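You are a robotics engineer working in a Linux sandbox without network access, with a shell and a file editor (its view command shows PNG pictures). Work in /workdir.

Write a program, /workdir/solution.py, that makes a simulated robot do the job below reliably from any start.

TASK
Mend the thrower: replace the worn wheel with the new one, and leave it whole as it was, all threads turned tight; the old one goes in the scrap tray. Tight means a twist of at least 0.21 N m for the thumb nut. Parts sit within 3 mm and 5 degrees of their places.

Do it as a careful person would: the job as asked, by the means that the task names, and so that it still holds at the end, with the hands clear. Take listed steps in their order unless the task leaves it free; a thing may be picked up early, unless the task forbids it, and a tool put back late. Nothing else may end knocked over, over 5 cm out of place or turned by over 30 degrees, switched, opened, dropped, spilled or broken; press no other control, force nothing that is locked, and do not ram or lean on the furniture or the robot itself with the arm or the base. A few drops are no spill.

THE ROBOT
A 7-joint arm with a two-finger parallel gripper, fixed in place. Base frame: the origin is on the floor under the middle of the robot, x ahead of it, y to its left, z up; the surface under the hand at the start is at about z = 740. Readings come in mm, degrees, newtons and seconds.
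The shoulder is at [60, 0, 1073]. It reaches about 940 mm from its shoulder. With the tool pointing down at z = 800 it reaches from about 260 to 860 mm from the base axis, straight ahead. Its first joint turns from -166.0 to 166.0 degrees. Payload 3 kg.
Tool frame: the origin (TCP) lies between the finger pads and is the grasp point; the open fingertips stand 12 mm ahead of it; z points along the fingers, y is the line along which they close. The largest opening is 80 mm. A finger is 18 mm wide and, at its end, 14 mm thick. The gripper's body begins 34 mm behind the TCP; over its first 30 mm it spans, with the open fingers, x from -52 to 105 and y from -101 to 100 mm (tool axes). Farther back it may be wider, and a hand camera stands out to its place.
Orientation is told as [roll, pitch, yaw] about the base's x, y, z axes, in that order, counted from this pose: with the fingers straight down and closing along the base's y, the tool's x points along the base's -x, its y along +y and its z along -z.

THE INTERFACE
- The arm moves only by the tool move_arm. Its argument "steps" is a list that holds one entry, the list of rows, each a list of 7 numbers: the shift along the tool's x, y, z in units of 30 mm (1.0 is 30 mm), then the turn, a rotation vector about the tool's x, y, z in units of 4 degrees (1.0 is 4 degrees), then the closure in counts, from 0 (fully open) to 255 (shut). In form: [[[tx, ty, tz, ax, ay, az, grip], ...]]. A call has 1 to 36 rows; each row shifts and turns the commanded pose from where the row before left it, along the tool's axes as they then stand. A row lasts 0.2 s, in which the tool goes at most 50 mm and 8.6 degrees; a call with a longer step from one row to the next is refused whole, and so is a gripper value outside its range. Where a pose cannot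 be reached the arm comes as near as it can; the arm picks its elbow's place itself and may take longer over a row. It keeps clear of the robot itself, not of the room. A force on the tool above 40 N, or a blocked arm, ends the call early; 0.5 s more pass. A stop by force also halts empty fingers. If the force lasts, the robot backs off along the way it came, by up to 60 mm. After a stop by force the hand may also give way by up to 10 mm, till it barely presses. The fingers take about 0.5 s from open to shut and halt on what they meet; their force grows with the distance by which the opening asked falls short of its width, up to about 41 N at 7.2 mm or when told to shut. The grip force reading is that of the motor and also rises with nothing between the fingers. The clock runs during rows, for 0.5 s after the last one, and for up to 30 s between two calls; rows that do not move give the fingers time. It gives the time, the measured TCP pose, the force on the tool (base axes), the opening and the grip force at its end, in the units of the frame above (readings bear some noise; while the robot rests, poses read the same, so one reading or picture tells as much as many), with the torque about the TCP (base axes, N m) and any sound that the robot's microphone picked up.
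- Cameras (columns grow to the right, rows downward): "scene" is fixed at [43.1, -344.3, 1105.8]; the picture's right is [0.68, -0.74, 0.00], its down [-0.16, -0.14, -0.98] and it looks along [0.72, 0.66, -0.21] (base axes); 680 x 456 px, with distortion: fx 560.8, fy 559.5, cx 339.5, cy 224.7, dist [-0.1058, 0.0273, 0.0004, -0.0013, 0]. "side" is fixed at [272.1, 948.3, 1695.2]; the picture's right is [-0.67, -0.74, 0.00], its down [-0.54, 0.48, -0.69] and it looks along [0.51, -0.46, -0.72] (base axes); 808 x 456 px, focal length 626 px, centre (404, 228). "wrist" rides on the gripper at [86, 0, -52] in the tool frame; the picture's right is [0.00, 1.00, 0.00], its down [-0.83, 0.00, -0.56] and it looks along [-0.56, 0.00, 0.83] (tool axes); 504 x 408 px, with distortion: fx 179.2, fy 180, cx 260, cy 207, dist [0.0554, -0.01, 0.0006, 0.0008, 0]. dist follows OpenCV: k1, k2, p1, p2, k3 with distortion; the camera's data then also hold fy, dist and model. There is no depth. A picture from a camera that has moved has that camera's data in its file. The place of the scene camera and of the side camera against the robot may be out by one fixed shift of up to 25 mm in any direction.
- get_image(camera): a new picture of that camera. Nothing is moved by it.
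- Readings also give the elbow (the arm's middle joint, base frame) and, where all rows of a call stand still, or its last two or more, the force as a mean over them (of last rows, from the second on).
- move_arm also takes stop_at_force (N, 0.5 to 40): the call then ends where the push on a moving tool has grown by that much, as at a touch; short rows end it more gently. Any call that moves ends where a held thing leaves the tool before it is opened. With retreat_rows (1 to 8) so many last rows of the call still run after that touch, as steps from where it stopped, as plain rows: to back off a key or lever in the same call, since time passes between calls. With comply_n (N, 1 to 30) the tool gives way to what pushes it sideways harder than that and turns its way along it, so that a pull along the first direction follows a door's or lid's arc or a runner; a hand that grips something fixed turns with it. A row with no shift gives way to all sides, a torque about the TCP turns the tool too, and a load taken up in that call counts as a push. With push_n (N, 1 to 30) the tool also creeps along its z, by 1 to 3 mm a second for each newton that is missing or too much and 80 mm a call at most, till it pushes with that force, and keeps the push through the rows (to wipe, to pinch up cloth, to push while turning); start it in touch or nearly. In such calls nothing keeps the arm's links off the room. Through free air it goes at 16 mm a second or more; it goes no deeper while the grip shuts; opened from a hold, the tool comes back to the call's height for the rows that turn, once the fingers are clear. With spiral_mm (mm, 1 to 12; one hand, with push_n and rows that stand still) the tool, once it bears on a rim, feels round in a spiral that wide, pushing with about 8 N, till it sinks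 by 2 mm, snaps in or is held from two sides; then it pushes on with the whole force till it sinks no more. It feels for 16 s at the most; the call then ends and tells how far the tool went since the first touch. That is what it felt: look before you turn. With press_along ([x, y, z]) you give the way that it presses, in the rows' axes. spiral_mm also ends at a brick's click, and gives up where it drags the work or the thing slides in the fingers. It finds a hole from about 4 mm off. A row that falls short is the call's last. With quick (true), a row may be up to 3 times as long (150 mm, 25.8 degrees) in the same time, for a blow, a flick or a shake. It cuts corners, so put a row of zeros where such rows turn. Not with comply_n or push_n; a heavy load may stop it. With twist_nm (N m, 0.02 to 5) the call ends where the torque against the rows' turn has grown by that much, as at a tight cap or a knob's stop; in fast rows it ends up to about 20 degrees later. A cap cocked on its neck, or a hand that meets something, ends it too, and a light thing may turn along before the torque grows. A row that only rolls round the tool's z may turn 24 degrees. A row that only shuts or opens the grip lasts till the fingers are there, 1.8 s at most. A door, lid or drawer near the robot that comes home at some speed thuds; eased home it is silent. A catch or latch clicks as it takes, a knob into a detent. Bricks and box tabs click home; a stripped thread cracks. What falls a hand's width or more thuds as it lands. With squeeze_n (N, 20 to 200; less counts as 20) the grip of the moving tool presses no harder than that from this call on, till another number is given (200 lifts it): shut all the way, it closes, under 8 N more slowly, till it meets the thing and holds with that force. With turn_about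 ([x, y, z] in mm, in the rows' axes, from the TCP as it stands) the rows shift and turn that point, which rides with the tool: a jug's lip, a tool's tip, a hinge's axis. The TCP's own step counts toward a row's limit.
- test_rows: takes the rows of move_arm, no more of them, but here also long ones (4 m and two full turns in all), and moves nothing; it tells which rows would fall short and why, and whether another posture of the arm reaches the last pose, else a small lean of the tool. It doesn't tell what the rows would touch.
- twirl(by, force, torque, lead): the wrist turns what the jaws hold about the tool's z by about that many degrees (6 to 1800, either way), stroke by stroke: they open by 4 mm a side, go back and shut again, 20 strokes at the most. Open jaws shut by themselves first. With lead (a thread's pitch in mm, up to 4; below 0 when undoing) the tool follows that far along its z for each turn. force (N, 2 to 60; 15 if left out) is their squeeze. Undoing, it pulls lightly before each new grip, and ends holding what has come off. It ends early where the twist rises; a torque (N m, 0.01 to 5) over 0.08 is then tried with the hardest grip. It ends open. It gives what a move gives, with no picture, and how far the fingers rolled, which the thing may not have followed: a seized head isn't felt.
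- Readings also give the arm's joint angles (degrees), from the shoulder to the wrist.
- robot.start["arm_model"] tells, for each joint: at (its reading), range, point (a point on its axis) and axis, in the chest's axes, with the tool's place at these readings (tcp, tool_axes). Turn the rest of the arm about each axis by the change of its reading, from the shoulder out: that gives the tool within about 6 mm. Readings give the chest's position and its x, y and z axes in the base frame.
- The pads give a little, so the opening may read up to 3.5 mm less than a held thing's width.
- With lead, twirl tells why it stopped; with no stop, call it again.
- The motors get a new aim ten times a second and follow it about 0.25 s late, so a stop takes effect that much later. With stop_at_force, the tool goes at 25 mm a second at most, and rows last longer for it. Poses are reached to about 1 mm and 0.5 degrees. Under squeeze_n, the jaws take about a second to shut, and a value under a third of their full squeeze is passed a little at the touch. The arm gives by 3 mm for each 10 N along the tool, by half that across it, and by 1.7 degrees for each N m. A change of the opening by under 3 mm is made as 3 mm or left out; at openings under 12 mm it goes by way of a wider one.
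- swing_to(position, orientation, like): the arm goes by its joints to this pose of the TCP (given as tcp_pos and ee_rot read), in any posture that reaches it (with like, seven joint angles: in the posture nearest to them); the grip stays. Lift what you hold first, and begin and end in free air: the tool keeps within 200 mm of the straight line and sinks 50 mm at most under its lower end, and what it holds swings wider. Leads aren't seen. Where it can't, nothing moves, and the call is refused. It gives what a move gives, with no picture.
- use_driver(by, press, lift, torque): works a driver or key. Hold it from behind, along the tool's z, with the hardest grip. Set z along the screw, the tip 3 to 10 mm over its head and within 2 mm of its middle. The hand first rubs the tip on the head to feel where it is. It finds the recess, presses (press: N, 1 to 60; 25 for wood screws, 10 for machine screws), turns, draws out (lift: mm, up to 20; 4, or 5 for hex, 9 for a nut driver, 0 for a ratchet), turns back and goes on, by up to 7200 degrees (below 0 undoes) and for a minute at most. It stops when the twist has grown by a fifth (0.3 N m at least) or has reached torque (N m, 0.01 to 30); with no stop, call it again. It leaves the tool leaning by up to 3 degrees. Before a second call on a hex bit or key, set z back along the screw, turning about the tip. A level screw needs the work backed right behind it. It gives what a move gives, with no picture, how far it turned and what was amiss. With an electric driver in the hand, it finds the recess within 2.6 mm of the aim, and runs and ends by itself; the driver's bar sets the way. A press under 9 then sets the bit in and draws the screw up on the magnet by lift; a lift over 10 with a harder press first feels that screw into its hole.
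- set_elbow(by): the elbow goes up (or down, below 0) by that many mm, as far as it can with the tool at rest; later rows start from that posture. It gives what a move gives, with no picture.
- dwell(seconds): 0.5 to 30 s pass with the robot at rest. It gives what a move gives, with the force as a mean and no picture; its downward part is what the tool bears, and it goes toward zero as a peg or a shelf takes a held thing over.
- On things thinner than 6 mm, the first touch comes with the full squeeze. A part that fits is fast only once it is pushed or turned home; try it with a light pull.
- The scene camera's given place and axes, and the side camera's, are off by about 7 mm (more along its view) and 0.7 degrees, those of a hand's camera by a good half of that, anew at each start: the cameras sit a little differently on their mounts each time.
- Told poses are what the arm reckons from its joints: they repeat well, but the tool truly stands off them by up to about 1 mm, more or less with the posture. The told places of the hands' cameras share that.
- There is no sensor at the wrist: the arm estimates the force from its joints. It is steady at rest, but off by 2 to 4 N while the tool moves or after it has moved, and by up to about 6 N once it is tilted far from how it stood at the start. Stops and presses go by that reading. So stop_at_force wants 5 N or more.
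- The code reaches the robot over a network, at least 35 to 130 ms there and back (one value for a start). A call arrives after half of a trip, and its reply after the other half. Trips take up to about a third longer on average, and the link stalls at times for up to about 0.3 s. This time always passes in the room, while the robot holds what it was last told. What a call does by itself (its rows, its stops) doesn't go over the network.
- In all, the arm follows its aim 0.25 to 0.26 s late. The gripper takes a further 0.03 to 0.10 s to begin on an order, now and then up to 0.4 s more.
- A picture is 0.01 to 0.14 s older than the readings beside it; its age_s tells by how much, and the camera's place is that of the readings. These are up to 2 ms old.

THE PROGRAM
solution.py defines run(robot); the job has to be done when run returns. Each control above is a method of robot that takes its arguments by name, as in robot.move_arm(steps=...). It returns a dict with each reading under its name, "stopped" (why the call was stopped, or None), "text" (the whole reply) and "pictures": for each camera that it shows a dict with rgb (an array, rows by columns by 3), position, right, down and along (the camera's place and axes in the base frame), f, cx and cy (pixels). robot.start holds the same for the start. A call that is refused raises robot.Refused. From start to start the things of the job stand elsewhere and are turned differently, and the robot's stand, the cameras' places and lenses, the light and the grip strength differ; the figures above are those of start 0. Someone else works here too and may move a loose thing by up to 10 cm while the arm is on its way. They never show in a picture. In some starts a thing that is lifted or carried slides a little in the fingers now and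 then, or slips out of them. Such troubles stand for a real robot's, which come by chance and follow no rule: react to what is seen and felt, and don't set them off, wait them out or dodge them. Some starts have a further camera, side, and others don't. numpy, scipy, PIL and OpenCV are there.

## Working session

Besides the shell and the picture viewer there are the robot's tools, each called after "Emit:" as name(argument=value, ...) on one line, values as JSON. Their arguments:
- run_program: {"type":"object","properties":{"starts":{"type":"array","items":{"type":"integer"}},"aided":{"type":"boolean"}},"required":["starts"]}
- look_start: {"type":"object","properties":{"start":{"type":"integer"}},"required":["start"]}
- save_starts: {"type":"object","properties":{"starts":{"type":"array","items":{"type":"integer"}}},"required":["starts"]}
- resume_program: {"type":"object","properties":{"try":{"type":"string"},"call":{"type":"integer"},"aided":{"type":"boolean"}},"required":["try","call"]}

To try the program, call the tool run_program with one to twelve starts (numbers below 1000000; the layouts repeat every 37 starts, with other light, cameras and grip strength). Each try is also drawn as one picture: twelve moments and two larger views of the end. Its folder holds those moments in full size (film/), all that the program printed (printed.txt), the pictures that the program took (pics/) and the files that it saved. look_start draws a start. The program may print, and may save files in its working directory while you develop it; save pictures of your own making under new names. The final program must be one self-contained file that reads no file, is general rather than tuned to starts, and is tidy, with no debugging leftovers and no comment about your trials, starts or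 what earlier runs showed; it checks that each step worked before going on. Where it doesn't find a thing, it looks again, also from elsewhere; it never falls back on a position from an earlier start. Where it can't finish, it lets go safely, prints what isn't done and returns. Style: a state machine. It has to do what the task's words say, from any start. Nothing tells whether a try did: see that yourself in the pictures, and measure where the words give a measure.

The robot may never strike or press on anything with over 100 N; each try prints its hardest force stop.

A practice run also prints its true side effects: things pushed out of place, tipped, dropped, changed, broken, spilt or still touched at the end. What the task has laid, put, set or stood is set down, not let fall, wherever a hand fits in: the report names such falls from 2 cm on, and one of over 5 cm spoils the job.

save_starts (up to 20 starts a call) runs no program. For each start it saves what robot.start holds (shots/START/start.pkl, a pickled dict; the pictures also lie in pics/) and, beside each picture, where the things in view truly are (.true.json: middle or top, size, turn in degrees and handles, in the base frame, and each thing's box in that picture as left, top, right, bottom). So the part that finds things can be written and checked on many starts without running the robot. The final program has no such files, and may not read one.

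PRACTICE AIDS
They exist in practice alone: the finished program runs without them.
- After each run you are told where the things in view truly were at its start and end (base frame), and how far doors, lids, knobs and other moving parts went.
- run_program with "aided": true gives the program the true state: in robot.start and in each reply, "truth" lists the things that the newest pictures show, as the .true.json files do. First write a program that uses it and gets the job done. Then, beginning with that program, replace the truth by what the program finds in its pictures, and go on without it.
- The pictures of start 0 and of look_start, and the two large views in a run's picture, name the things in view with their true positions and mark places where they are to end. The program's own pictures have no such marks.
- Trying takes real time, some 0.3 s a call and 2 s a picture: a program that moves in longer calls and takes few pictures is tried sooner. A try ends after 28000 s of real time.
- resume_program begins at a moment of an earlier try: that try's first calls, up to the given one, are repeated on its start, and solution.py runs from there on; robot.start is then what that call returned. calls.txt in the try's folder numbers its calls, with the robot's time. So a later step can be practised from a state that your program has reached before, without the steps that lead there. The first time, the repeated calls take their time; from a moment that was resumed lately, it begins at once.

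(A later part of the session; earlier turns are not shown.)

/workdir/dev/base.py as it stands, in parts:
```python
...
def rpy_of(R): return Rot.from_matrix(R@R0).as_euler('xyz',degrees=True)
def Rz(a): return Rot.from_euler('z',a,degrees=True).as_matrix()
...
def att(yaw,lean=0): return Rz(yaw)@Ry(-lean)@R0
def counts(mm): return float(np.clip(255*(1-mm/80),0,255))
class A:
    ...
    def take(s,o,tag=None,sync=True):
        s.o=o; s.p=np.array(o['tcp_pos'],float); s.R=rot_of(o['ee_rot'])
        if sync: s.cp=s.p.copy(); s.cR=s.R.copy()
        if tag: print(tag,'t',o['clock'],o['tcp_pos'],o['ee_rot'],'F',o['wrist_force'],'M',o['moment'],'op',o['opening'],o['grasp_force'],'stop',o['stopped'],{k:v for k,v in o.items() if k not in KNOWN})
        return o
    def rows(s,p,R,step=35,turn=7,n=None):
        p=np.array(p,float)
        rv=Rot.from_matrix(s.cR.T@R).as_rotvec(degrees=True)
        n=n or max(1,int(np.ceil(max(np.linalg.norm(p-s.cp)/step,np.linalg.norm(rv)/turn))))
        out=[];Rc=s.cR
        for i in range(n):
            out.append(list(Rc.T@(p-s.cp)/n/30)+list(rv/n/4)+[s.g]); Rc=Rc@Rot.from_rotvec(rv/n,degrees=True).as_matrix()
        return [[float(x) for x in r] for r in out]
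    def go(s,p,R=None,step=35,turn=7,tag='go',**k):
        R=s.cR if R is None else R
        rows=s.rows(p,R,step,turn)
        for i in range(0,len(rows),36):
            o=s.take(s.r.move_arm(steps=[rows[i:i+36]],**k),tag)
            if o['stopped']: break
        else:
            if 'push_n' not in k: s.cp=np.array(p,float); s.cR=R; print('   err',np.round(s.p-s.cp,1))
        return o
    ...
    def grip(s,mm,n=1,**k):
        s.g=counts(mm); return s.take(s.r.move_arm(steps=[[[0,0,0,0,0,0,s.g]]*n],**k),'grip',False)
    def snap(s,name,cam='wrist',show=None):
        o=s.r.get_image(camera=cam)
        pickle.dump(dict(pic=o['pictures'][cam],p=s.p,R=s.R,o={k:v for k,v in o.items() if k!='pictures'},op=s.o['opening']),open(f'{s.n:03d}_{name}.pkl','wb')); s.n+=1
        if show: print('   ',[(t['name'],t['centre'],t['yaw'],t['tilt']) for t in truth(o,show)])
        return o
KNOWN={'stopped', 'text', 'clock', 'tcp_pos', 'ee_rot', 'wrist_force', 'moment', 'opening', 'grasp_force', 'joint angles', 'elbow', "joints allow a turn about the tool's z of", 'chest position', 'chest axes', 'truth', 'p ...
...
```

```bash
cd /workdir; cat runs/006*/printed.txt | cut -c1-220
```

```text
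grip t 445.1 [600.3, 342.8, 900.5] [0.2, -0.1, 0.1] F [-0.8, -0.6, 0.5] M [0.03, -0.17, 0.02] op 35.9 0.1 stop None {'stops so far': '1, the hardest at 55 N'}
go t 446.0 [599.6, 342.5, 858.9] [-0.1, 0.3, 0.1] F [-0.7, -0.7, 1.2] M [0.08, -0.13, 0.07] op 35.9 0.1 stop None {'stops so far': '1, the hardest at 55 N'}
   err [-0.4 -0.5 -1.1]
go t 446.8 [600.3, 344.0, 860.4] [-0.1, 0.2, 0.1] F [-2.1, -0.4, 1.3] M [0.04, -0.35, -0.02] op 35.9 0.0 stop None {'stops so far': '1, the hardest at 55 N'}
   err [0.3 1.  0.4]
go t 447.9 [600.9, 343.8, 845.8] [-0.1, 0.2, 0.1] F [-2.0, -0.6, 0.7] M [0.05, -0.34, 0.0] op 35.9 0.0 stop None {'stops so far': '1, the hardest at 55 N'}
   err [0.9 0.8 0.3]
grip t 448.9 [600.4, 342.7, 845.8] [0.1, -0.1, 0.1] F [-2.9, -3.4, 1.0] M [0.07, -0.26, -0.04] op 18.1 40.8 stop None {'stops so far': '1, the hardest at 55 N'}
go t 449.7 [600.4, 342.6, 845.8] [0.1, -0.2, 0.1] F [0.7, -1.7, -3.5] M [0.08, -0.3, -0.02] op 18.1 40.9 stop None {'stops so far': '1, the hardest at 55 N'}
   err [ 0.4 -0.4 -1.7]
go t 450.5 [600.4, 342.6, 845.8] [0.1, -0.1, 0.1] F [2.4, -0.6, -7.4] M [0.09, -0.33, -0.03] op 18.1 41.2 stop None {'stops so far': '1, the hardest at 55 N'}
   err [ 0.4 -0.4 -3.7]
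go t 451.4 [600.4, 342.6, 845.8] [0.1, -0.1, 0.1] F [3.8, 0.2, -11.3] M [0.12, -0.37, -0.03] op 18.1 41.0 stop None {'stops so far': '1, the hardest at 55 N'}
   err [ 0.4 -0.4 -5.7]
go t 452.3 [599.7, 343.6, 854.1] [0.1, -0.1, 0.1] F [-1.5, -0.9, -1.0] M [0.13, -0.25, -0.11] op 18.1 40.6 stop None {'heard': 'pop', 'stops so far': '1, the hardest at 55 N'}
   err [-0.3  0.6  0.6]
go t 453.0 [600.0, 343.7, 856.2] [0.1, -0.1, 0.1] F [-2.2, -1.3, -1.0] M [0.14, -0.3, -0.13] op 18.1 41.8 stop None {'stops so far': '1, the hardest at 55 N'}
   err [0.  0.7 0.7]
go t 453.8 [599.9, 343.7, 858.1] [0.1, -0.1, 0.1] F [-2.5, -1.6, -1.1] M [0.12, -0.24, -0.15] op 18.1 40.9 stop None {'stops so far': '1, the hardest at 55 N'}
   err [-0.1  0.7  0.6]
go t 454.5 [599.7, 343.6, 860.1] [0.1, -0.1, 0.1] F [-2.7, -2.4, 0.4] M [0.22, -0.26, -0.16] op 18.1 41.1 stop None {'stops so far': '1, the hardest at 55 N'}
   err [-0.3  0.6  0.6]
go t 455.3 [599.9, 343.5, 862.4] [0.1, -0.1, 0.1] F [-2.1, -1.7, 0.4] M [0.1, -0.24, -0.22] op 18.1 41.6 stop None {'stops so far': '1, the hardest at 55 N'}
   err [-0.1  0.5  0.9]
    [('shaft cap', [600.0, 457.0, 839.0], -90.0, 0), ('shaft cap', [599.0, 344.0, 856.0], -90.0, 0)]
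go t 457.1 [599.9, 343.7, 892.2] [0.1, -0.1, 0.0] F [-1.5, -1.2, 0.3] M [0.05, -0.12, -0.15] op 18.1 41.5 stop None {'stops so far': '1, the hardest at 55 N'}
   err [-0.1  0.7  0.7]
    [('shaft cap', [600.0, 457.0, 839.0], -90.0, 0), ('shaft cap', [600.0, 344.0, 886.0], -90.0, 0)]
go t 458.7 [480.2, 470.5, 900.3] [0.0, -0.2, 0.0] F [0.1, -1.3, 1.6] M [0.14, -0.05, -0.03] op 18.1 40.5 stop None {'stops so far': '1, the hardest at 55 N'}
   err [0.2 0.5 0.3]
go t 460.2 [480.5, 470.4, 759.9] [0.1, -0.1, 0.1] F [0.4, 0.0, 1.6] M [0.0, -0.1, 0.02] op 18.1 41.4 stop None {'stops so far': '1, the hardest at 55 N'}
   err [ 0.5  0.4 -0.1]
go t 462.1 [480.5, 470.5, 753.8] [0.1, -0.1, 0.1] F [-0.1, -0.8, 1.7] M [0.06, -0.09, 0.04] op 18.1 40.6 stop stopped in row 7: the force on the tool changed by as much as was asked; the commanded pose now lies on the ro
grip t 463.0 [480.5, 470.5, 753.7] [0.1, -0.1, 0.1] F [0.0, -0.7, 1.4] M [0.05, -0.09, 0.04] op 36.3 0.1 stop None {'stops so far': '1, the hardest at 55 N'}
go t 464.0 [480.5, 469.5, 789.7] [0.1, -0.1, 0.0] F [-0.7, -0.4, 1.9] M [-0.06, -0.11, -0.16] op 36.3 0.1 stop None {'stops so far': '1, the hardest at 55 N'}
   err [ 0.5 -0.5 -0.3]
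    [('shaft cap', [480.0, 471.0, 747.0], -90.0, 0)]
go t 465.4 [479.9, 470.5, 899.1] [0.1, -0.1, 0.1] F [-1.3, -1.1, 0.5] M [0.03, -0.19, -0.06] op 36.3 0.0 stop None {'stops so far': '1, the hardest at 55 N'}
   err [-0.1  0.5 -0.9]
go t 466.9 [599.3, 343.4, 900.0] [0.2, 0.0, 0.1] F [-0.3, 0.8, 1.6] M [-0.09, -0.07, 0.0] op 36.3 0.2 stop None {'stops so far': '1, the hardest at 55 N'}
   err [-0.7  0.4  0. ]
grip t 467.9 [599.5, 343.0, 900.0] [0.1, -0.1, 0.1] F [-0.3, 0.3, 1.8] M [-0.04, -0.07, 0.0] op 42.2 0.1 stop None {'stops so far': '1, the hardest at 55 N'}
go t 468.6 [599.9, 343.1, 865.5] [0.1, -0.1, 0.1] F [-3.1, -0.8, 0.5] M [0.08, -0.3, 0.04] op 42.2 0.0 stop None {'stops so far': '1, the hardest at 55 N'}
   err [-0.1  0.1  0.5]
go t 469.4 [599.6, 342.5, 864.0] [0.1, -0.1, 0.1] F [-3.1, -1.1, 0.7] M [0.14, -0.31, 0.08] op 42.2 0.1 stop None {'stops so far': '1, the hardest at 55 N'}
   err [-0.4 -0.5 -1. ]
go t 471.2 [599.7, 343.1, 835.4] [0.1, -0.1, 0.1] F [-1.4, -0.4, 1.4] M [-0.03, -0.11, 0.12] op 42.2 0.1 stop None {'stops so far': '1, the hardest at 55 N'}
   err [-0.3  0.1 -0.6]
grip t 472.6 [599.7, 343.1, 835.4] [0.1, -0.1, 0.1] F [-1.4, -0.5, 1.5] M [-0.04, -0.11, 0.13] op 23.3 24.6 stop None {'stops so far': '1, the hardest at 55 N'}
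go t 473.6 [599.8, 343.0, 841.0] [0.1, -0.1, 0.1] F [-2.0, -0.7, 0.6] M [0.02, -0.15, 0.01] op 23.3 23.8 stop None {'stops so far': '1, the hardest at 55 N'}
   err [-0.2  0.   0. ]
go t 474.6 [599.5, 342.9, 845.3] [0.1, -0.1, 0.1] F [-0.7, -1.1, 0.8] M [0.07, -0.04, 0.01] op 23.3 23.8 stop None {'stops so far': '1, the hardest at 55 N'}
   err [-0.5 -0.1 -0.7]
go t 475.5 [599.6, 342.8, 850.4] [0.1, -0.1, 0.1] F [0.1, -0.9, 0.1] M [0.1, 0.05, -0.02] op 23.3 23.6 stop None {'stops so far': '1, the hardest at 55 N'}
   err [-0.4 -0.2 -0.6]
go t 476.4 [599.7, 343.1, 855.2] [0.1, -0.1, 0.1] F [-0.2, 0.4, -0.8] M [-0.02, -0.07, -0.02] op 23.3 23.5 stop None {'stops so far': '1, the hardest at 55 N'}
   err [-0.3  0.1 -0.8]
go t 477.4 [599.4, 342.6, 899.8] [0.1, 0.0, 0.0] F [-2.0, -0.1, 0.9] M [-0.08, -0.29, -0.06] op 23.3 23.9 stop None {'stops so far': '1, the hardest at 55 N'}
   err [-0.6 -0.4 -0.2]
    [('brass spacer', [600.0, 457.0, 827.0], -90.0, 0), ('brass spacer', [600.0, 343.0, 892.0], -90.0, 0)]
go t 479.4 [480.2, 540.8, 899.1] [0.0, -0.1, 0.0] F [-0.5, -1.4, 0.1] M [0.07, -0.21, 0.12] op 23.3 24.3 stop None {'stops so far': '1, the hardest at 55 N'}
   err [ 0.2  0.8 -0.9]
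go t 480.7 [480.7, 540.5, 759.8] [0.2, -0.2, 0.1] F [0.7, 0.4, 0.4] M [-0.07, 0.12, 0.0] op 23.3 23.4 stop None {'stops so far': '1, the hardest at 55 N'}
   err [ 0.7  0.5 -0.2]
go t 482.6 [480.6, 540.3, 752.0] [0.1, -0.1, 0.1] F [-2.5, -1.1, 1.3] M [0.14, -0.21, 0.13] op 23.3 24.1 stop stopped in row 7: the force on the tool changed by as much as was asked; the commanded pose now lies on the ro
grip t 483.6 [480.0, 539.7, 752.2] [0.1, -0.1, 0.1] F [-2.0, -0.6, 0.8] M [0.11, -0.15, 0.13] op 42.2 0.1 stop None {'stops so far': '1, the hardest at 55 N'}
go t 484.5 [479.6, 539.7, 789.6] [0.1, -0.1, 0.0] F [-0.4, -1.0, 1.4] M [0.21, 0.01, -0.03] op 42.2 0.0 stop None {'stops so far': '1, the hardest at 55 N'}
   err [-0.4 -0.3 -0.4]
    [('brass spacer', [481.0, 540.0, 744.0], -90.0, 0)]
go t 485.9 [478.8, 539.3, 900.0] [0.1, -0.1, 0.1] F [-2.2, -0.4, 1.2] M [-0.1, -0.24, 0.0] op 42.2 0.1 stop None {'stops so far': '1, the hardest at 55 N'}
   err [-1.2 -0.7  0. ]
go t 487.9 [598.6, 342.3, 900.3] [0.2, 0.0, 0.2] F [-1.3, -0.1, 1.5] M [0.0, -0.13, 0.15] op 42.2 0.1 stop None {'stops so far': '1, the hardest at 55 N'}
   err [-1.4 -0.7  0.3]
grip t 488.8 [598.9, 342.0, 900.4] [0.2, 0.0, 0.1] F [-1.4, 0.0, 1.4] M [-0.04, -0.14, 0.15] op 79.9 0.0 stop None {'stops so far': '1, the hardest at 55 N'}
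go t 489.5 [599.5, 342.5, 866.3] [0.2, -0.1, 0.1] F [-0.6, -0.3, 1.6] M [-0.05, -0.21, 0.02] op 79.9 0.1 stop None {'stops so far': '1, the hardest at 55 N'}
   err [-0.5 -0.5  1.3]
go t 490.3 [599.5, 342.6, 864.0] [0.2, 0.0, 0.1] F [-0.7, -0.2, 2.2] M [-0.02, -0.2, 0.11] op 79.9 0.1 stop None {'stops so far': '1, the hardest at 55 N'}
   err [-0.5 -0.4 -1. ]
go t 492.1 [599.8, 342.4, 817.4] [0.2, 0.0, 0.1] F [-0.4, 0.1, 1.1] M [-0.18, -0.1, 0.03] op 79.9 0.1 stop None {'stops so far': '1, the hardest at 55 N'}
   err [-0.2 -0.6 -0.6]
grip t 493.8 [599.4, 342.7, 817.3] [-0.2, -0.3, 0.1] F [-0.5, -0.2, 0.9] M [-0.17, -0.11, 0.02] op 55.9 41.7 stop None {'stops so far': '1, the hardest at 55 N'}
go t 494.8 [599.4, 342.6, 823.0] [-0.2, -0.2, 0.1] F [-1.3, -0.8, 0.4] M [0.0, -0.18, -0.03] op 55.9 41.1 stop None {'stops so far': '1, the hardest at 55 N'}
   err [-0.6 -0.4 -1. ]
go t 495.8 [599.3, 342.6, 828.9] [-0.2, -0.3, 0.1] F [-1.0, -1.1, 0.9] M [0.06, -0.15, -0.04] op 55.9 41.1 stop None {'stops so far': '1, the hardest at 55 N'}
   err [-0.7 -0.4 -1.1]
go t 496.7 [599.1, 342.7, 834.7] [-0.2, -0.3, 0.1] F [-0.9, -1.6, -0.6] M [0.1, -0.13, -0.07] op 55.9 40.6 stop None {'stops so far': '1, the hardest at 55 N'}
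   err [-0.9 -0.3 -1.3]
go t 497.6 [599.4, 342.7, 841.2] [-0.2, -0.3, 0.1] F [-1.7, -0.3, 1.1] M [-0.08, -0.21, -0.11] op 55.9 41.2 stop None {'stops so far': '1, the hardest at 55 N'}
   err [-0.6 -0.3 -0.8]
go t 498.6 [599.1, 342.5, 846.9] [-0.2, -0.2, 0.1] F [-1.9, -0.7, 0.8] M [-0.03, -0.27, -0.09] op 55.9 41.1 stop None {'stops so far': '1, the hardest at 55 N'}
   err [-0.9 -0.5 -1.1]
go t 499.5 [599.1, 342.4, 853.6] [-0.2, -0.3, 0.1] F [-1.4, -1.3, 0.1] M [-0.01, -0.25, -0.07] op 55.9 41.3 stop None {'stops so far': '1, the hardest at 55 N'}
   err [-0.9 -0.6 -0.4]
go t 500.5 [599.4, 342.8, 859.7] [-0.2, -0.3, 0.1] F [-1.1, -0.4, -0.3] M [-0.09, -0.18, -0.11] op 55.9 41.0 stop None {'stops so far': '1, the hardest at 55 N'}
   err [-0.6 -0.2 -0.3]
go t 501.4 [599.2, 342.8, 864.9] [-0.2, -0.2, 0.1] F [-0.7, -0.8, -0.8] M [-0.01, -0.12, -0.22] op 55.9 41.0 stop None {'stops so far': '1, the hardest at 55 N'}
   err [-0.8 -0.2 -1.1]
go t 502.2 [599.2, 342.8, 899.0] [-0.2, -0.2, 0.1] F [-0.4, -0.7, -0.4] M [-0.04, -0.09, -0.11] op 55.9 40.4 stop None {'stops so far': '1, the hardest at 55 N'}
   err [-0.8 -0.2 -1. ]
    [('worn wheel', [600.0, 343.0, 891.0], -90.0, 0)]
go t 505.0 [713.7, -19.4, 899.8] [-0.1, -0.2, 0.1] F [-1.3, -0.5, 0.5] M [-0.02, -0.2, -0.05] op 55.9 41.6 stop None {'stops so far': '1, the hardest at 55 N'}
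   err [-1.3  0.6 -0.2]
go t 506.3 [713.8, -20.9, 779.9] [-0.2, -0.3, 0.1] F [-3.0, 0.6, 0.7] M [-0.11, -0.32, 0.1] op 55.9 41.0 stop None {'stops so far': '1, the hardest at 55 N'}
   err [-1.2 -0.9 -0.1]
go t 508.9 [714.1, -20.9, 766.3] [-0.2, -0.3, 0.1] F [-2.1, -0.2, 1.7] M [0.03, -0.29, 0.06] op 55.9 41.0 stop stopped in row 10: the force on the tool changed by as much as was asked; the commanded pose now lies on the 
grip t 509.9 [714.1, -20.9, 766.3] [-0.2, -0.3, 0.1] F [-2.3, -0.4, 1.5] M [0.05, -0.27, 0.05] op 69.9 0.0 stop None {'stops so far': '1, the hardest at 55 N'}
go t 510.8 [714.2, -20.2, 829.4] [-0.2, -0.3, 0.1] F [0.0, -0.1, -0.5] M [-0.17, -0.03, -0.1] op 69.9 0.0 stop None {'stops so far': '1, the hardest at 55 N'}
   err [-0.8 -0.2 -0.6]
    [('worn wheel', [715.0, -21.0, 758.0], -90.0, 0)]
go t 511.8 [715.1, -20.2, 899.8] [-0.2, -0.3, 0.1] F [-0.4, -1.9, 0.9] M [0.05, -0.07, -0.07] op 69.9 0.1 stop None {'stops so far': '1, the hardest at 55 N'}
   err [ 0.1 -0.2 -0.2]
grip t 512.8 [715.1, -20.2, 900.1] [-0.2, -0.3, 0.1] F [-0.5, -2.2, 1.2] M [0.07, -0.1, -0.06] op 79.9 0.0 stop None {'stops so far': '1, the hardest at 55 N'}
go t 515.8 [600.8, 342.7, 901.1] [0.0, -0.1, 0.0] F [-2.1, -1.3, 1.0] M [0.12, -0.39, 0.01] op 79.9 0.1 stop None {'stops so far': '1, the hardest at 55 N'}
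   err [ 0.8 -0.3  1.1]
go t 516.7 [600.5, 342.8, 840.8] [0.0, -0.1, 0.0] F [-3.4, -0.4, 1.7] M [-0.03, -0.5, 0.09] op 79.9 0.1 stop None {'stops so far': '1, the hardest at 55 N'}
   err [ 0.5 -0.2  0.8]
go t 517.7 [639.8, 342.2, 860.9] [0.0, 0.0, 0.0] F [-1.2, -0.6, 1.4] M [0.04, -0.14, -0.21] op 79.9 0.0 stop None {'stops so far': '1, the hardest at 55 N'}
   err [-0.2 -0.8  0.9]
go t 518.7 [660.4, 342.7, 891.5] [0.0, -0.1, 0.0] F [-1.8, -0.8, 0.8] M [-0.04, -0.19, -0.15] op 79.9 0.0 stop None {'stops so far': '1, the hardest at 55 N'}
   err [ 0.4 -0.3  1.5]
go t 519.7 [599.9, 343.0, 890.6] [0.1, -0.3, 0.0] F [-0.7, -1.7, 1.3] M [0.16, 0.01, 0.03] op 79.9 0.0 stop None {'stops so far': '1, the hardest at 55 N'}
   err [-0.1  0.   0.6]
go t 521.8 [600.1, 343.7, 891.1] [-0.2, 0.1, -45.3] F [-1.6, 0.1, -0.2] M [-0.2, -0.13, 0.01] op 79.9 0.1 stop None {'stops so far': '1, the hardest at 55 N'}
   err [0.1 0.7 1.1]
go t 522.5 [600.5, 343.1, 871.5] [-0.2, 0.1, -45.1] F [-0.8, -1.4, -0.3] M [0.21, -0.16, 0.06] op 79.9 0.0 stop None {'stops so far': '1, the hardest at 55 N'}
   err [0.5 0.1 1.5]
go t 524.6 [600.7, 342.8, 901.5] [-0.1, 0.1, 0.0] F [0.2, 0.1, 1.8] M [-0.07, -0.08, 0.03] op 79.9 0.1 stop None {'stops so far': '1, the hardest at 55 N'}
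   err [ 0.7 -0.2  1.5]
```

```bash
cd /workdir/dev; ls ../runs/006_start2/ | tr '\n' ' '; tail -1 ../runs/006_start2/calls.txt; cat > zoom.py <<'E'
import pickle,cv2,numpy as np,sys
def proj(p,X):
    X=np.atleast_2d(X)-p['position']; M=np.array([p['right'],p['down'],p['along']]); c=X@M.T
    x,y=c[:,0]/c[:,2],c[:,1]/c[:,2]; k1,k2,p1,p2,k3=p.get('dist',[0]*5); r2=x*x+y*y; g=1+k1*r2+k2*r2*r2+k3*r2**3
    return np.c_[p['f']*(x*g+2*p1*x*y+p2*(r2+2*x*x))+p['cx'],p.get('fy',p['f'])*(y*g+p1*(r2+2*y*y)+2*p2*x*y)+p['cy']]
def zooms(items,out='/tmp/a.png',half=45,size=480,cols=4):
    ims=[]
    for f,X in items:
        d=pickle.load(open(f,'rb')); p=d['pic']
        u,v=proj(p,d['p'] if X is None else X)[0]; s=size/(2*half)
        im=cv2.warpAffine(p['rgb'][:,:,::-1].copy(),np.array([[s,0,size/2-s*u],[0,s,size/2-s*v]]),(size,size),flags=cv2.INTER_CUBIC)
        cv2.putText(im,f.split('/')[-1],(5,18),0,0.6,(0,255,255),2); ims.append(im)
    while len(ims)%cols: ims.append(ims[0]*0)
    cv2.imwrite(out,np.vstack([np.hstack(ims[i:i+cols]) for i in range(0,len(ims),cols)]))
E
python3 -c "
from zoom import *
import glob
g=lambda n:glob.glob('../runs/006_start2/%03d_*.pkl'%n)[0]
S=[600,343,825]
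zooms([(g(3),None),(g(4),[480,471,747]),(g(6),S),(g(9),None),(g(10),[481,540,744]),(g(11),S),(g(14),None),(g(15),[715,-20,760]),(g(16),S),(g(17),S),(g(18),S),(g(19),S)],half=55)
"
```

```text
000_cap.pkl 001_cap.pkl 002_cap.pkl 003_cap.pkl 004_capdown.pkl 005_nocap.pkl 006_nocap.pkl 007_spacer.pkl 008_spacer.pkl 009_spacer.pkl 010_spdown.pkl 011_nosp.pkl 012_wheel.pkl 013_wheel.pkl 014_wheel.pkl 015_tray.pkl 016_shaft.pkl 017_shaft.pkl 018_shaft.pkl 019_shaft.pkl calls.txt film film.png pics printed.txt solution.py 180 524.6 s move_arm
```

View /tmp/a.png

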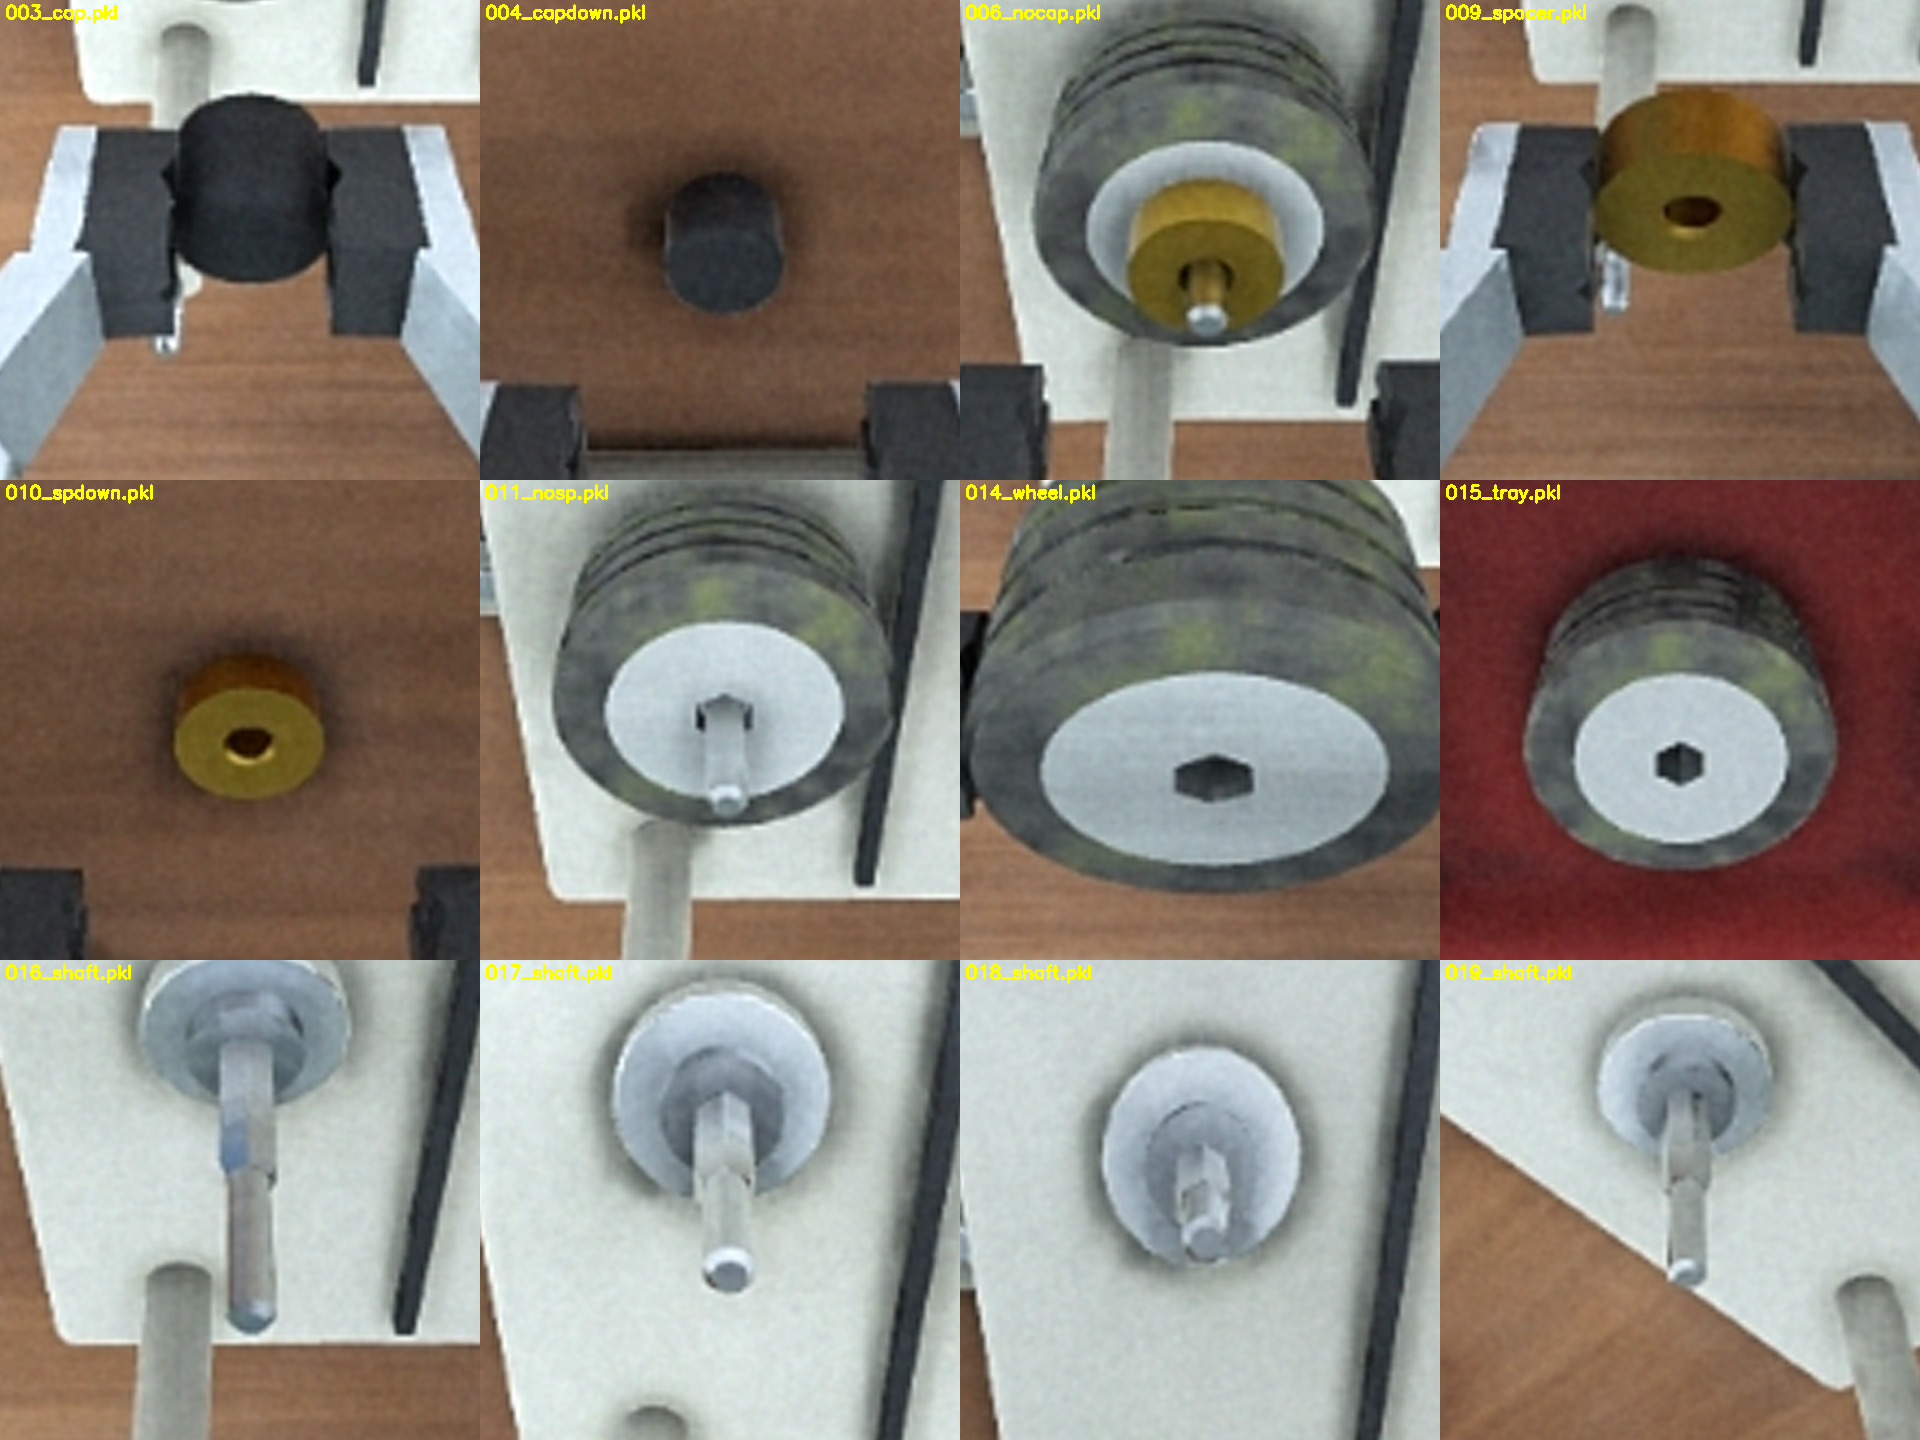

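```bash
cd /workdir/dev; python3 - <<'E'
s=open('base.py').read()
s=s.replace("""print(tag,'t',o['clock'],o['tcp_pos'],o['ee_rot'],'F',o['wrist_force'],'M',o['moment'],'op',o['opening'],o['grasp_force'],'stop',o['stopped'],{k:v for k,v in o.items() if k not in KNOWN})""",
"""print(tag,o['clock'],*o['tcp_pos'],'r',*o['ee_rot'],'F',*o['wrist_force'],'Mz',o['moment'][2],'op',o['opening'],(o['stopped'] or '')[:110],*[(k,v) for k,v in o.items() if k not in KNOWN and not k.startswith('stop')])""")
s=s.replace("; print('   err',np.round(s.p-s.cp,1))","").replace("tag='go',**k","tag=None,**k").replace("o=s.take(s.r.move_arm(steps=[rows[i:i+36]],**k),tag)","o=s.take(s.r.move_arm(steps=[rows[i:i+36]],**k),tag or ('go' if k else None))")
open('base.py','w').write(s)
E
cat > e5.py <<'E'
def pick(a,x,y,z,op,yaw=0,sq=200):
    a.go([a.p[0],a.p[1],910]); a.go([x,y,910],att(yaw)); a.grip(op); a.go([x,y,z+25]); a.go([x,y,z],step=6); a.grip(0,squeeze_n=sq); a.go([x,y,910])
def run(robot):
    a=A(robot); a.g=0
    a.go([624,135,910],att(90)); a.go([624,135,910],att(174)); a.go([624,135,800]); a.snap('new')
    pick(a,624,135,763,80,174); a.snap('newheld',show='new wheel')
    a.go([600,343,910],att(90));a.go([600,343,910],att(30)); a.go([600,343,875]); a.snap('above',show='new wheel')
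    a.go([600,343,812],step=3,stop_at_force=6); a.snap('in',show='new wheel')
    a.grip(70); a.go([600,343,870]); a.snap('on',show='new wheel')
    pick(a,481,540,753,42,0,25); 
    a.go([600,343,910]); a.go([600,343,862]); a.snap('above',show='brass spacer')
    a.go([600,343,830],step=3,stop_at_force=6); a.snap('in',show='brass spacer')
    a.grip(42); a.go([600,343,870]); a.snap('on',show='brass spacer')
    pick(a,480,471,753.5,36,0,200); 
    a.go([600,343,910]); a.go([600,343,862]); a.snap('above',show='shaft cap')
    a.go([600,343,840],step=2,stop_at_force=6); a.snap('in',show='shaft cap')
    for i in range(7): 
        a.go(a.cp-[0,0,2],tag='press')
        if a.o['wrist_force'][2]>30: break
    a.snap('in',show='shaft cap')
    a.go(a.p+[0,0,0],tag='rel')
    a.grip(42); a.go([600,343,870]); a.snap('on',show='shaft cap')
    a.go([600,343,930]); a.go([452,129,930],att(90)); a.snap('hood'); a.go([452,129,825],step=15); a.grip(0); a.go([452,129,960]); 
    a.go([612,400,960]); a.snap('above',show='blue hood')
    a.go([612,400,890],step=6,stop_at_force=6); a.snap('above',show='blue hood')
    a.go([612,400,860],step=2,stop_at_force=6); a.snap('in',show='blue hood')
    a.grip(45); a.go([612,400,920]); a.snap('on',show='blue hood')
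    pick(a,480,329,756,50,0,25)
    a.go([681,328,910]); a.go([681,328,890]); a.snap('above',show='thumb nut')
    a.go([681,328,868],step=2,stop_at_force=6); a.snap('in',show='thumb nut')
E
cat base.py e5.py > ../solution.py
```

```text
(no output)
```

Emit:
resume_program(try="006_start2", call=180, aided=true)

```text
start 2: the program ran to its end; ended at 628 s after 87 calls; force stops 1, the hardest at 40 N; side effects: thrower nut1 is still touched; picture: runs/007_start2/film.png
truly, at the start (base frame, mm): new wheel middle [624.0, 135.0, 754.0], turned 54.0 degrees; blue hood middle [625.0, 400.0, 831.0], turned -90.0 degrees; thumb nut middle [681.0, 472.0, 867.0], turned -90.0 degrees; thumb nut middle [681.0, 328.0, 867.0], turned -90.0 degrees; thrower scrap top [715.0, -20.0, 744.0], turned -90.0 degrees
truly, at the end (base frame, mm): drive wheel middle [600.0, 457.0, 809.0], turned -90.0 degrees; new wheel middle [600.0, 343.0, 809.0], turned -90.0 degrees; brass spacer middle [600.0, 343.0, 827.0], turned -90.0 degrees; blue hood middle [626.0, 400.0, 831.0], turned -90.0 degrees; shaft cap middle [600.0, 343.0, 839.0], turned -90.0 degrees; thumb nut middle [481.0, 401.0, 752.0], turned 89.0 degrees; thumb nut middle [681.0, 328.0, 873.0], turned 88.0 degrees; worn wheel middle [715.0, -21.0, 758.0], turned -90.0 degrees; thrower scrap top [715.0, -20.0, 744.0], turned -90.0 degrees; scrap tray middle [715.0, -20.0, 755.0], turned -90.0 degrees; tennis ball middle [940.0, 0.0, 776.0], turned -90.0 degrees; ball thrower leaflet middle [882.0, 721.0, 873.0], turned -95.0 degrees
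('shaft cap', [600.0, 457.0, 839.0], -90.0, 0), ('shaft cap', [600.0, 343.0, 855.0], -90.0, 0)]
go 585.0 600.2 343.2 847.1 r 0.2 0.0 -0.2 F -1.3 -0.8 2.5 Mz -0.03 op 18.1 stopped in row 11: the force on the tool changed by as much as was asked; the commanded pose now lies on the r
    [('shaft cap', [600.0, 457.0, 839.0], -90.0, 0), ('shaft cap', [600.0, 343.0, 840.0], -90.0, 0)]
press 585.8 600.4 343.2 847.1 r 0.3 -0.1 -0.2 F -2.2 -1.3 5.4 Mz -0.04 op 18.1 
press 586.8 600.5 343.2 847.0 r 0.3 -0.1 -0.2 F -3.7 -2.5 9.3 Mz -0.04 op 18.1 
press 587.6 600.6 343.1 847.0 r 0.3 -0.1 -0.2 F -5.3 -3.6 13.3 Mz -0.04 op 18.1 
press 588.3 600.6 343.1 846.9 r 0.3 -0.2 -0.3 F -6.0 -5.8 17.0 Mz -0.03 op 18.1 
press 589.0 600.2 342.9 846.1 r 0.3 -0.2 -0.3 F -8.0 -7.7 19.5 Mz -0.06 op 18.1  ('heard', 'snap')
press 589.8 600.2 342.9 846.0 r 0.4 -0.2 -0.3 F -8.4 -7.8 22.8 Mz -0.05 op 18.1 
press 590.6 600.2 342.9 845.9 r 0.3 -0.3 -0.3 F -9.8 -8.6 26.4 Mz -0.05 op 18.1 
    [('shaft cap', [600.0, 457.0, 839.0], -90.0, 0), ('shaft cap', [600.0, 343.0, 839.0], -90.0, 0)]
rel 591.4 600.2 342.9 845.9 r 0.5 -0.1 -0.2 F -1.6 -1.0 1.7 Mz 0.0 op 18.1 
grip 592.3 600.2 342.9 845.9 r 0.5 -0.1 -0.2 F -0.9 -0.8 0.4 Mz -0.02 op 42.2 
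    [('shaft cap', [600.0, 457.0, 839.0], -90.0, 0), ('shaft cap', [600.0, 343.0, 839.0], -90.0, 0)]
grip 600.6 452.9 128.8 824.7 r 0.1 -0.2 89.9 F -1.7 -0.6 2.0 Mz -0.03 op 15.2 
    [('blue hood', [626.0, 401.0, 924.0], -90.0, 0)]
go 607.7 612.0 399.9 890.6 r 0.2 -0.2 89.9 F -2.1 -1.7 -1.9 Mz -0.08 op 15.2 
    [('blue hood', [626.0, 400.0, 854.0], -90.0, 0)]
go 610.0 611.3 400.0 880.0 r 0.0 -0.5 89.8 F -2.2 -0.4 -0.1 Mz 0.1 op 15.2 stopped in row 9: the force on the tool changed by as much as was asked; the commanded pose now lies on the ro
    [('blue hood', [626.0, 401.0, 844.0], -90.0, 0)]
grip 611.0 611.5 400.0 880.2 r -0.1 -0.6 89.8 F -1.2 0.9 1.8 Mz 0.07 op 45.1 
    [('blue hood', [626.0, 400.0, 831.0], -90.0, 0)]
grip 617.0 480.5 328.7 909.8 r -0.2 -0.1 -0.1 F -2.1 -1.7 0.8 Mz 0.03 op 50.0 
grip 621.4 480.5 328.6 756.3 r -0.2 -0.1 -0.1 F -1.6 0.8 0.1 Mz -0.13 op 28.5 
    [('thumb nut', [481.0, 401.0, 752.0], 89.0, 0), ('thumb nut', [681.0, 328.0, 886.0], 88.0, 0)]
go 627.6 681.5 327.8 877.7 r -0.2 -0.1 -0.1 F -0.5 -1.7 0.9 Mz -0.04 op 28.5 stopped in row 8: the force on the tool changed by as much as was asked; the commanded pose now lies on the ro
    [('thumb nut', [481.0, 401.0, 752.0], 89.0, 0), ('thumb nut', [681.0, 328.0, 873.0], 88.0, 0)]
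```

```bash
cd /workdir; head -32 runs/007*/printed.txt | cut -c1-170; tail -1 runs/007*/calls.txt
```

```text
grip 535.1 623.4 135.0 908.3 r 0.0 -0.3 173.6 F -2.1 -0.3 0.3 Mz -0.21 op 79.9 
grip 539.4 623.5 135.4 761.3 r 0.0 -0.3 174.1 F -2.1 0.3 1.4 Mz 0.08 op 55.5 
    [('new wheel', [624.0, 135.0, 901.0], 54.0, 1)]
    [('new wheel', [600.0, 343.0, 867.0], -90.0, 1)]
go 552.2 600.5 342.9 815.9 r 0.0 0.0 29.7 F -1.2 -1.6 3.4 Mz 0.03 op 55.5 stopped in row 21: the force on the tool changed by as much as was asked; the commanded pose now
    [('new wheel', [600.0, 343.0, 809.0], -90.0, 0)]
grip 553.2 600.5 342.8 815.9 r 0.0 0.0 29.7 F -0.5 -1.5 2.9 Mz 0.03 op 69.6 
    [('new wheel', [600.0, 343.0, 809.0], -90.0, 0)]
grip 558.0 480.2 539.6 910.6 r -0.1 0.1 0.2 F -1.2 -0.9 0.5 Mz -0.06 op 41.4 
grip 562.5 479.8 540.0 753.7 r -0.1 0.1 0.2 F -1.5 -1.6 0.9 Mz 0.08 op 23.3 
    [('brass spacer', [600.0, 457.0, 827.0], -90.0, 0), ('brass spacer', [601.0, 344.0, 853.0], -90.0, 0)]
go 568.6 599.6 343.5 853.3 r -0.1 0.1 0.2 F -3.4 -1.4 0.8 Mz 0.01 op 23.3 stopped in row 5: the force on the tool changed by as much as was asked; the commanded pose now 
    [('brass spacer', [600.0, 457.0, 827.0], -90.0, 0), ('brass spacer', [601.0, 344.0, 844.0], -90.0, 1)]
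grip 569.6 599.6 343.5 853.2 r -0.1 0.1 0.2 F -2.8 -0.9 0.3 Mz 0.02 op 42.2 
    [('brass spacer', [600.0, 457.0, 827.0], -90.0, 0), ('brass spacer', [600.0, 343.0, 827.0], -90.0, 0)]
grip 574.0 480.0 470.5 910.8 r 0.2 -0.1 0.1 F -1.7 -1.8 1.1 Mz 0.1 op 36.3 
grip 577.9 480.0 471.7 754.2 r 0.2 0.0 0.1 F -0.6 -0.6 2.7 Mz 0.01 op 18.1 
    [('shaft cap', [600.0, 457.0, 839.0], -90.0, 0), ('shaft cap', [600.0, 343.0, 855.0], -90.0, 0)]
go 585.0 600.2 343.2 847.1 r 0.2 0.0 -0.2 F -1.3 -0.8 2.5 Mz -0.03 op 18.1 stopped in row 11: the force on the tool changed by as much as was asked; the commanded pose no
    [('shaft cap', [600.0, 457.0, 839.0], -90.0, 0), ('shaft cap', [600.0, 343.0, 840.0], -90.0, 0)]
press 585.8 600.4 343.2 847.1 r 0.3 -0.1 -0.2 F -2.2 -1.3 5.4 Mz -0.04 op 18.1 
press 586.8 600.5 343.2 847.0 r 0.3 -0.1 -0.2 F -3.7 -2.5 9.3 Mz -0.04 op 18.1 
press 587.6 600.6 343.1 847.0 r 0.3 -0.1 -0.2 F -5.3 -3.6 13.3 Mz -0.04 op 18.1 
press 588.3 600.6 343.1 846.9 r 0.3 -0.2 -0.3 F -6.0 -5.8 17.0 Mz -0.03 op 18.1 
press 589.0 600.2 342.9 846.1 r 0.3 -0.2 -0.3 F -8.0 -7.7 19.5 Mz -0.06 op 18.1  ('heard', 'snap')
press 589.8 600.2 342.9 846.0 r 0.4 -0.2 -0.3 F -8.4 -7.8 22.8 Mz -0.05 op 18.1 
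press 590.6 600.2 342.9 845.9 r 0.3 -0.3 -0.3 F -9.8 -8.6 26.4 Mz -0.05 op 18.1 
    [('shaft cap', [600.0, 457.0, 839.0], -90.0, 0), ('shaft cap', [600.0, 343.0, 839.0], -90.0, 0)]
rel 591.4 600.2 342.9 845.9 r 0.5 -0.1 -0.2 F -1.6 -1.0 1.7 Mz 0.0 op 18.1 
grip 592.3 600.2 342.9 845.9 r 0.5 -0.1 -0.2 F -0.9 -0.8 0.4 Mz -0.02 op 42.2 
    [('shaft cap', [600.0, 457.0, 839.0], -90.0, 0), ('shaft cap', [600.0, 343.0, 839.0], -90.0, 0)]
grip 600.6 452.9 128.8 824.7 r 0.1 -0.2 89.9 F -1.7 -0.6 2.0 Mz -0.03 op 15.2 
267 627.7 s get_image
```

```bash
cd /workdir/dev; sed -i "s/tag or ('go' if k else None))/tag or ('go' if k else None))\n            if o['stopped'] and not (tag or k): s.take(o,'STOP')/" base.py; cat > e6.py <<'E'
def roll(a,deg,step=24,dz=0,tag='roll',**k):
    n=int(np.ceil(abs(deg)/step))
    rows=([[0,0,dz/30,0,0,0,a.g]] if dz else [])+[[0,0,0,0,0,deg/n/4,a.g]]*n
    cp=a.cp-[0,0,dz]; cR=Rz(-deg)@a.cR
    o=a.take(a.r.move_arm(steps=[rows],**k),tag)
    if not o['stopped']: a.cp=cp; a.cR=cR
    return o
def run(robot):
    a=A(robot); a.g=255
    roll(a,-180,dz=1,squeeze_n=20)
    for i in range(7):
        roll(a,270,dz=2 if i else 0,twist_nm=0.3); a.snap('n',show='thumb nut')
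        if a.o['stopped']: break
        if i==0:
            a.go(a.cp+[0,0,5],tag='pull'); a.go(a.cp-[0,0,4])
        z=a.p[2]
        a.g=counts(42); a.go([681,328,z]); a.grip(42); roll(a,-270,tag=None); a.grip(0)
    a.g=counts(42); a.go([681,328,a.p[2]]); a.grip(42); y=rpy_of(a.cR)[2]; y=y+360 if y<-100 else y
    roll(a,-(200-y)); a.grip(0)
    for i in range(25):
        roll(a,10,step=10)
    a.snap('n',show='thumb nut')
E
cat base.py e6.py > ../solution.py
```

```text
(no output)
```

Emit:
resume_program(try="007_start2", call=267, aided=true)

```text
start 2: the program ran to its end; ended at 670 s after 41 calls; force stops 1, the hardest at 40 N; side effects: thrower nut1 is still touched; picture: runs/008_start2/film.png
truly, at the start (base frame, mm): new wheel middle [624.0, 135.0, 754.0], turned 54.0 degrees; blue hood middle [625.0, 400.0, 831.0], turned -90.0 degrees; thumb nut middle [681.0, 472.0, 867.0], turned -90.0 degrees; thumb nut middle [681.0, 328.0, 867.0], turned -90.0 degrees; thrower scrap top [715.0, -20.0, 744.0], turned -90.0 degrees
truly, at the end (base frame, mm): new wheel middle [600.0, 343.0, 809.0], turned -90.0 degrees; brass spacer middle [600.0, 343.0, 827.0], turned -90.0 degrees; blue hood middle [626.0, 400.0, 831.0], turned -90.0 degrees; shaft cap middle [600.0, 343.0, 839.0], turned -90.0 degrees; thumb nut middle [481.0, 401.0, 752.0], turned 89.0 degrees; thumb nut middle [681.0, 328.0, 871.0], turned -144.0 degrees; worn wheel middle [715.0, -21.0, 758.0], turned -90.0 degrees; thrower scrap top [715.0, -20.0, 744.0], turned -90.0 degrees; scrap tray middle [715.0, -20.0, 755.0], turned -90.0 degrees; tennis ball middle [940.0, 0.0, 776.0], turned -90.0 degrees; ball thrower leaflet middle [882.0, 721.0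, 873.0], turned -95.0 degrees
9 stopped in row 5: the torque grew by the amount asked; the commanded pose is now the measured one
    [('thumb nut', [481.0, 401.0, 752.0], 89.0, 0), ('thumb nut', [681.0, 328.0, 872.0], 106.0, 0)]
grip 646.3 681.0 327.8 876.4 r 0.3 0.3 105.3 F -1.3 -0.2 1.2 Mz -0.06 op 41.8 
roll 647.6 680.7 328.4 876.3 r 0.2 -0.6 -159.6 F -1.5 -0.6 1.9 Mz 0.08 op 41.8 
grip 649.0 681.3 327.9 876.3 r 0.1 -0.3 -160.1 F -2.3 -0.4 2.3 Mz 0.03 op 28.5 
roll 649.7 681.3 327.8 876.3 r 0.1 -0.3 -170.1 F -2.7 -1.1 1.8 Mz 0.01 op 28.5 
roll 650.5 681.3 327.8 876.3 r 0.3 -0.1 179.8 F -1.2 0.2 2.3 Mz -0.01 op 28.5 
roll 651.2 681.3 327.7 876.3 r 0.2 -0.1 169.8 F -1.9 -0.4 0.4 Mz -0.01 op 28.5 
roll 652.0 681.3 327.7 876.2 r 0.2 -0.1 159.7 F -1.4 -0.6 0.6 Mz 0.07 op 28.5 
roll 652.7 681.3 327.6 876.2 r 0.2 -0.1 149.7 F -1.5 0.0 -1.0 Mz -0.04 op 28.5 
roll 653.5 681.3 327.6 876.2 r 0.3 0.3 140.1 F -0.7 0.2 0.2 Mz -0.02 op 28.5 
roll 654.2 681.2 327.5 876.2 r 0.2 0.2 129.7 F -0.9 -1.3 1.1 Mz 0.01 op 28.5 
roll 654.9 681.2 327.5 876.1 r 0.2 0.3 119.8 F 0.0 -2.7 2.9 Mz -0.12 op 28.5 
roll 655.7 681.1 327.5 876.1 r 0.2 0.3 109.9 F -1.0 -1.0 2.1 Mz -0.13 op 28.5 
roll 656.4 681.1 327.4 876.1 r 0.2 0.2 99.8 F 0.2 -2.0 0.9 Mz -0.18 op 28.5 
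roll 657.2 681.0 327.4 876.0 r 0.2 0.2 89.7 F 2.3 -3.7 1.7 Mz -0.19 op 28.5 
roll 658.0 681.0 327.4 876.0 r 0.1 0.2 79.9 F -1.1 -1.8 0.8 Mz -0.17 op 28.5 
roll 658.7 681.0 327.5 876.0 r 0.2 0.3 69.9 F -4.7 -3.0 1.7 Mz 0.0 op 28.5 
roll 659.5 680.9 327.5 876.0 r 0.2 0.3 59.8 F -4.0 -3.9 0.0 Mz 0.07 op 28.5 
roll 660.2 680.9 327.5 875.9 r 0.1 0.5 49.9 F -4.7 -4.0 1.3 Mz 0.11 op 28.5 
roll 661.0 680.8 327.6 875.9 r 0.0 0.6 39.9 F -4.5 -3.3 2.4 Mz 0.13 op 28.5 
roll 661.7 680.8 327.6 875.9 r -0.1 0.5 29.7 F -3.8 -5.0 1.9 Mz 0.11 op 28.5 
roll 662.5 680.8 327.7 875.9 r -0.2 0.5 19.8 F -4.7 -2.6 1.5 Mz 0.05 op 28.5 
roll 663.3 680.8 327.7 875.8 r -0.2 0.5 9.7 F -3.7 -3.1 0.2 Mz 0.0 op 28.5 
roll 664.1 680.8 327.8 875.8 r -0.3 0.5 -0.2 F -4.6 -2.9 1.5 Mz -0.05 op 28.5 
roll 665.7 680.8 327.8 875.8 r -0.4 0.4 -10.0 F -0.8 -1.7 2.5 Mz -0.02 op 28.5 
roll 666.4 680.8 327.8 875.8 r -0.4 0.2 -19.9 F -0.5 0.3 0.7 Mz 0.02 op 28.5 
roll 667.9 680.8 327.9 875.8 r -0.5 0.2 -30.0 F -0.6 -2.2 2.1 Mz -0.06 op 28.5 
roll 668.6 680.9 327.9 875.8 r -0.6 0.0 -40.0 F -0.9 -1.1 -0.9 Mz -0.03 op 28.5 
roll 669.4 681.0 327.9 875.7 r -0.6 0.0 -49.9 F -0.9 -1.0 -1.7 Mz 0.04 op 28.5 
    [('thumb nut', [481.0, 401.0, 752.0], 89.0, 0), ('thumb nut', [681.0, 328.0, 871.0], -144.0, 0)]
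```

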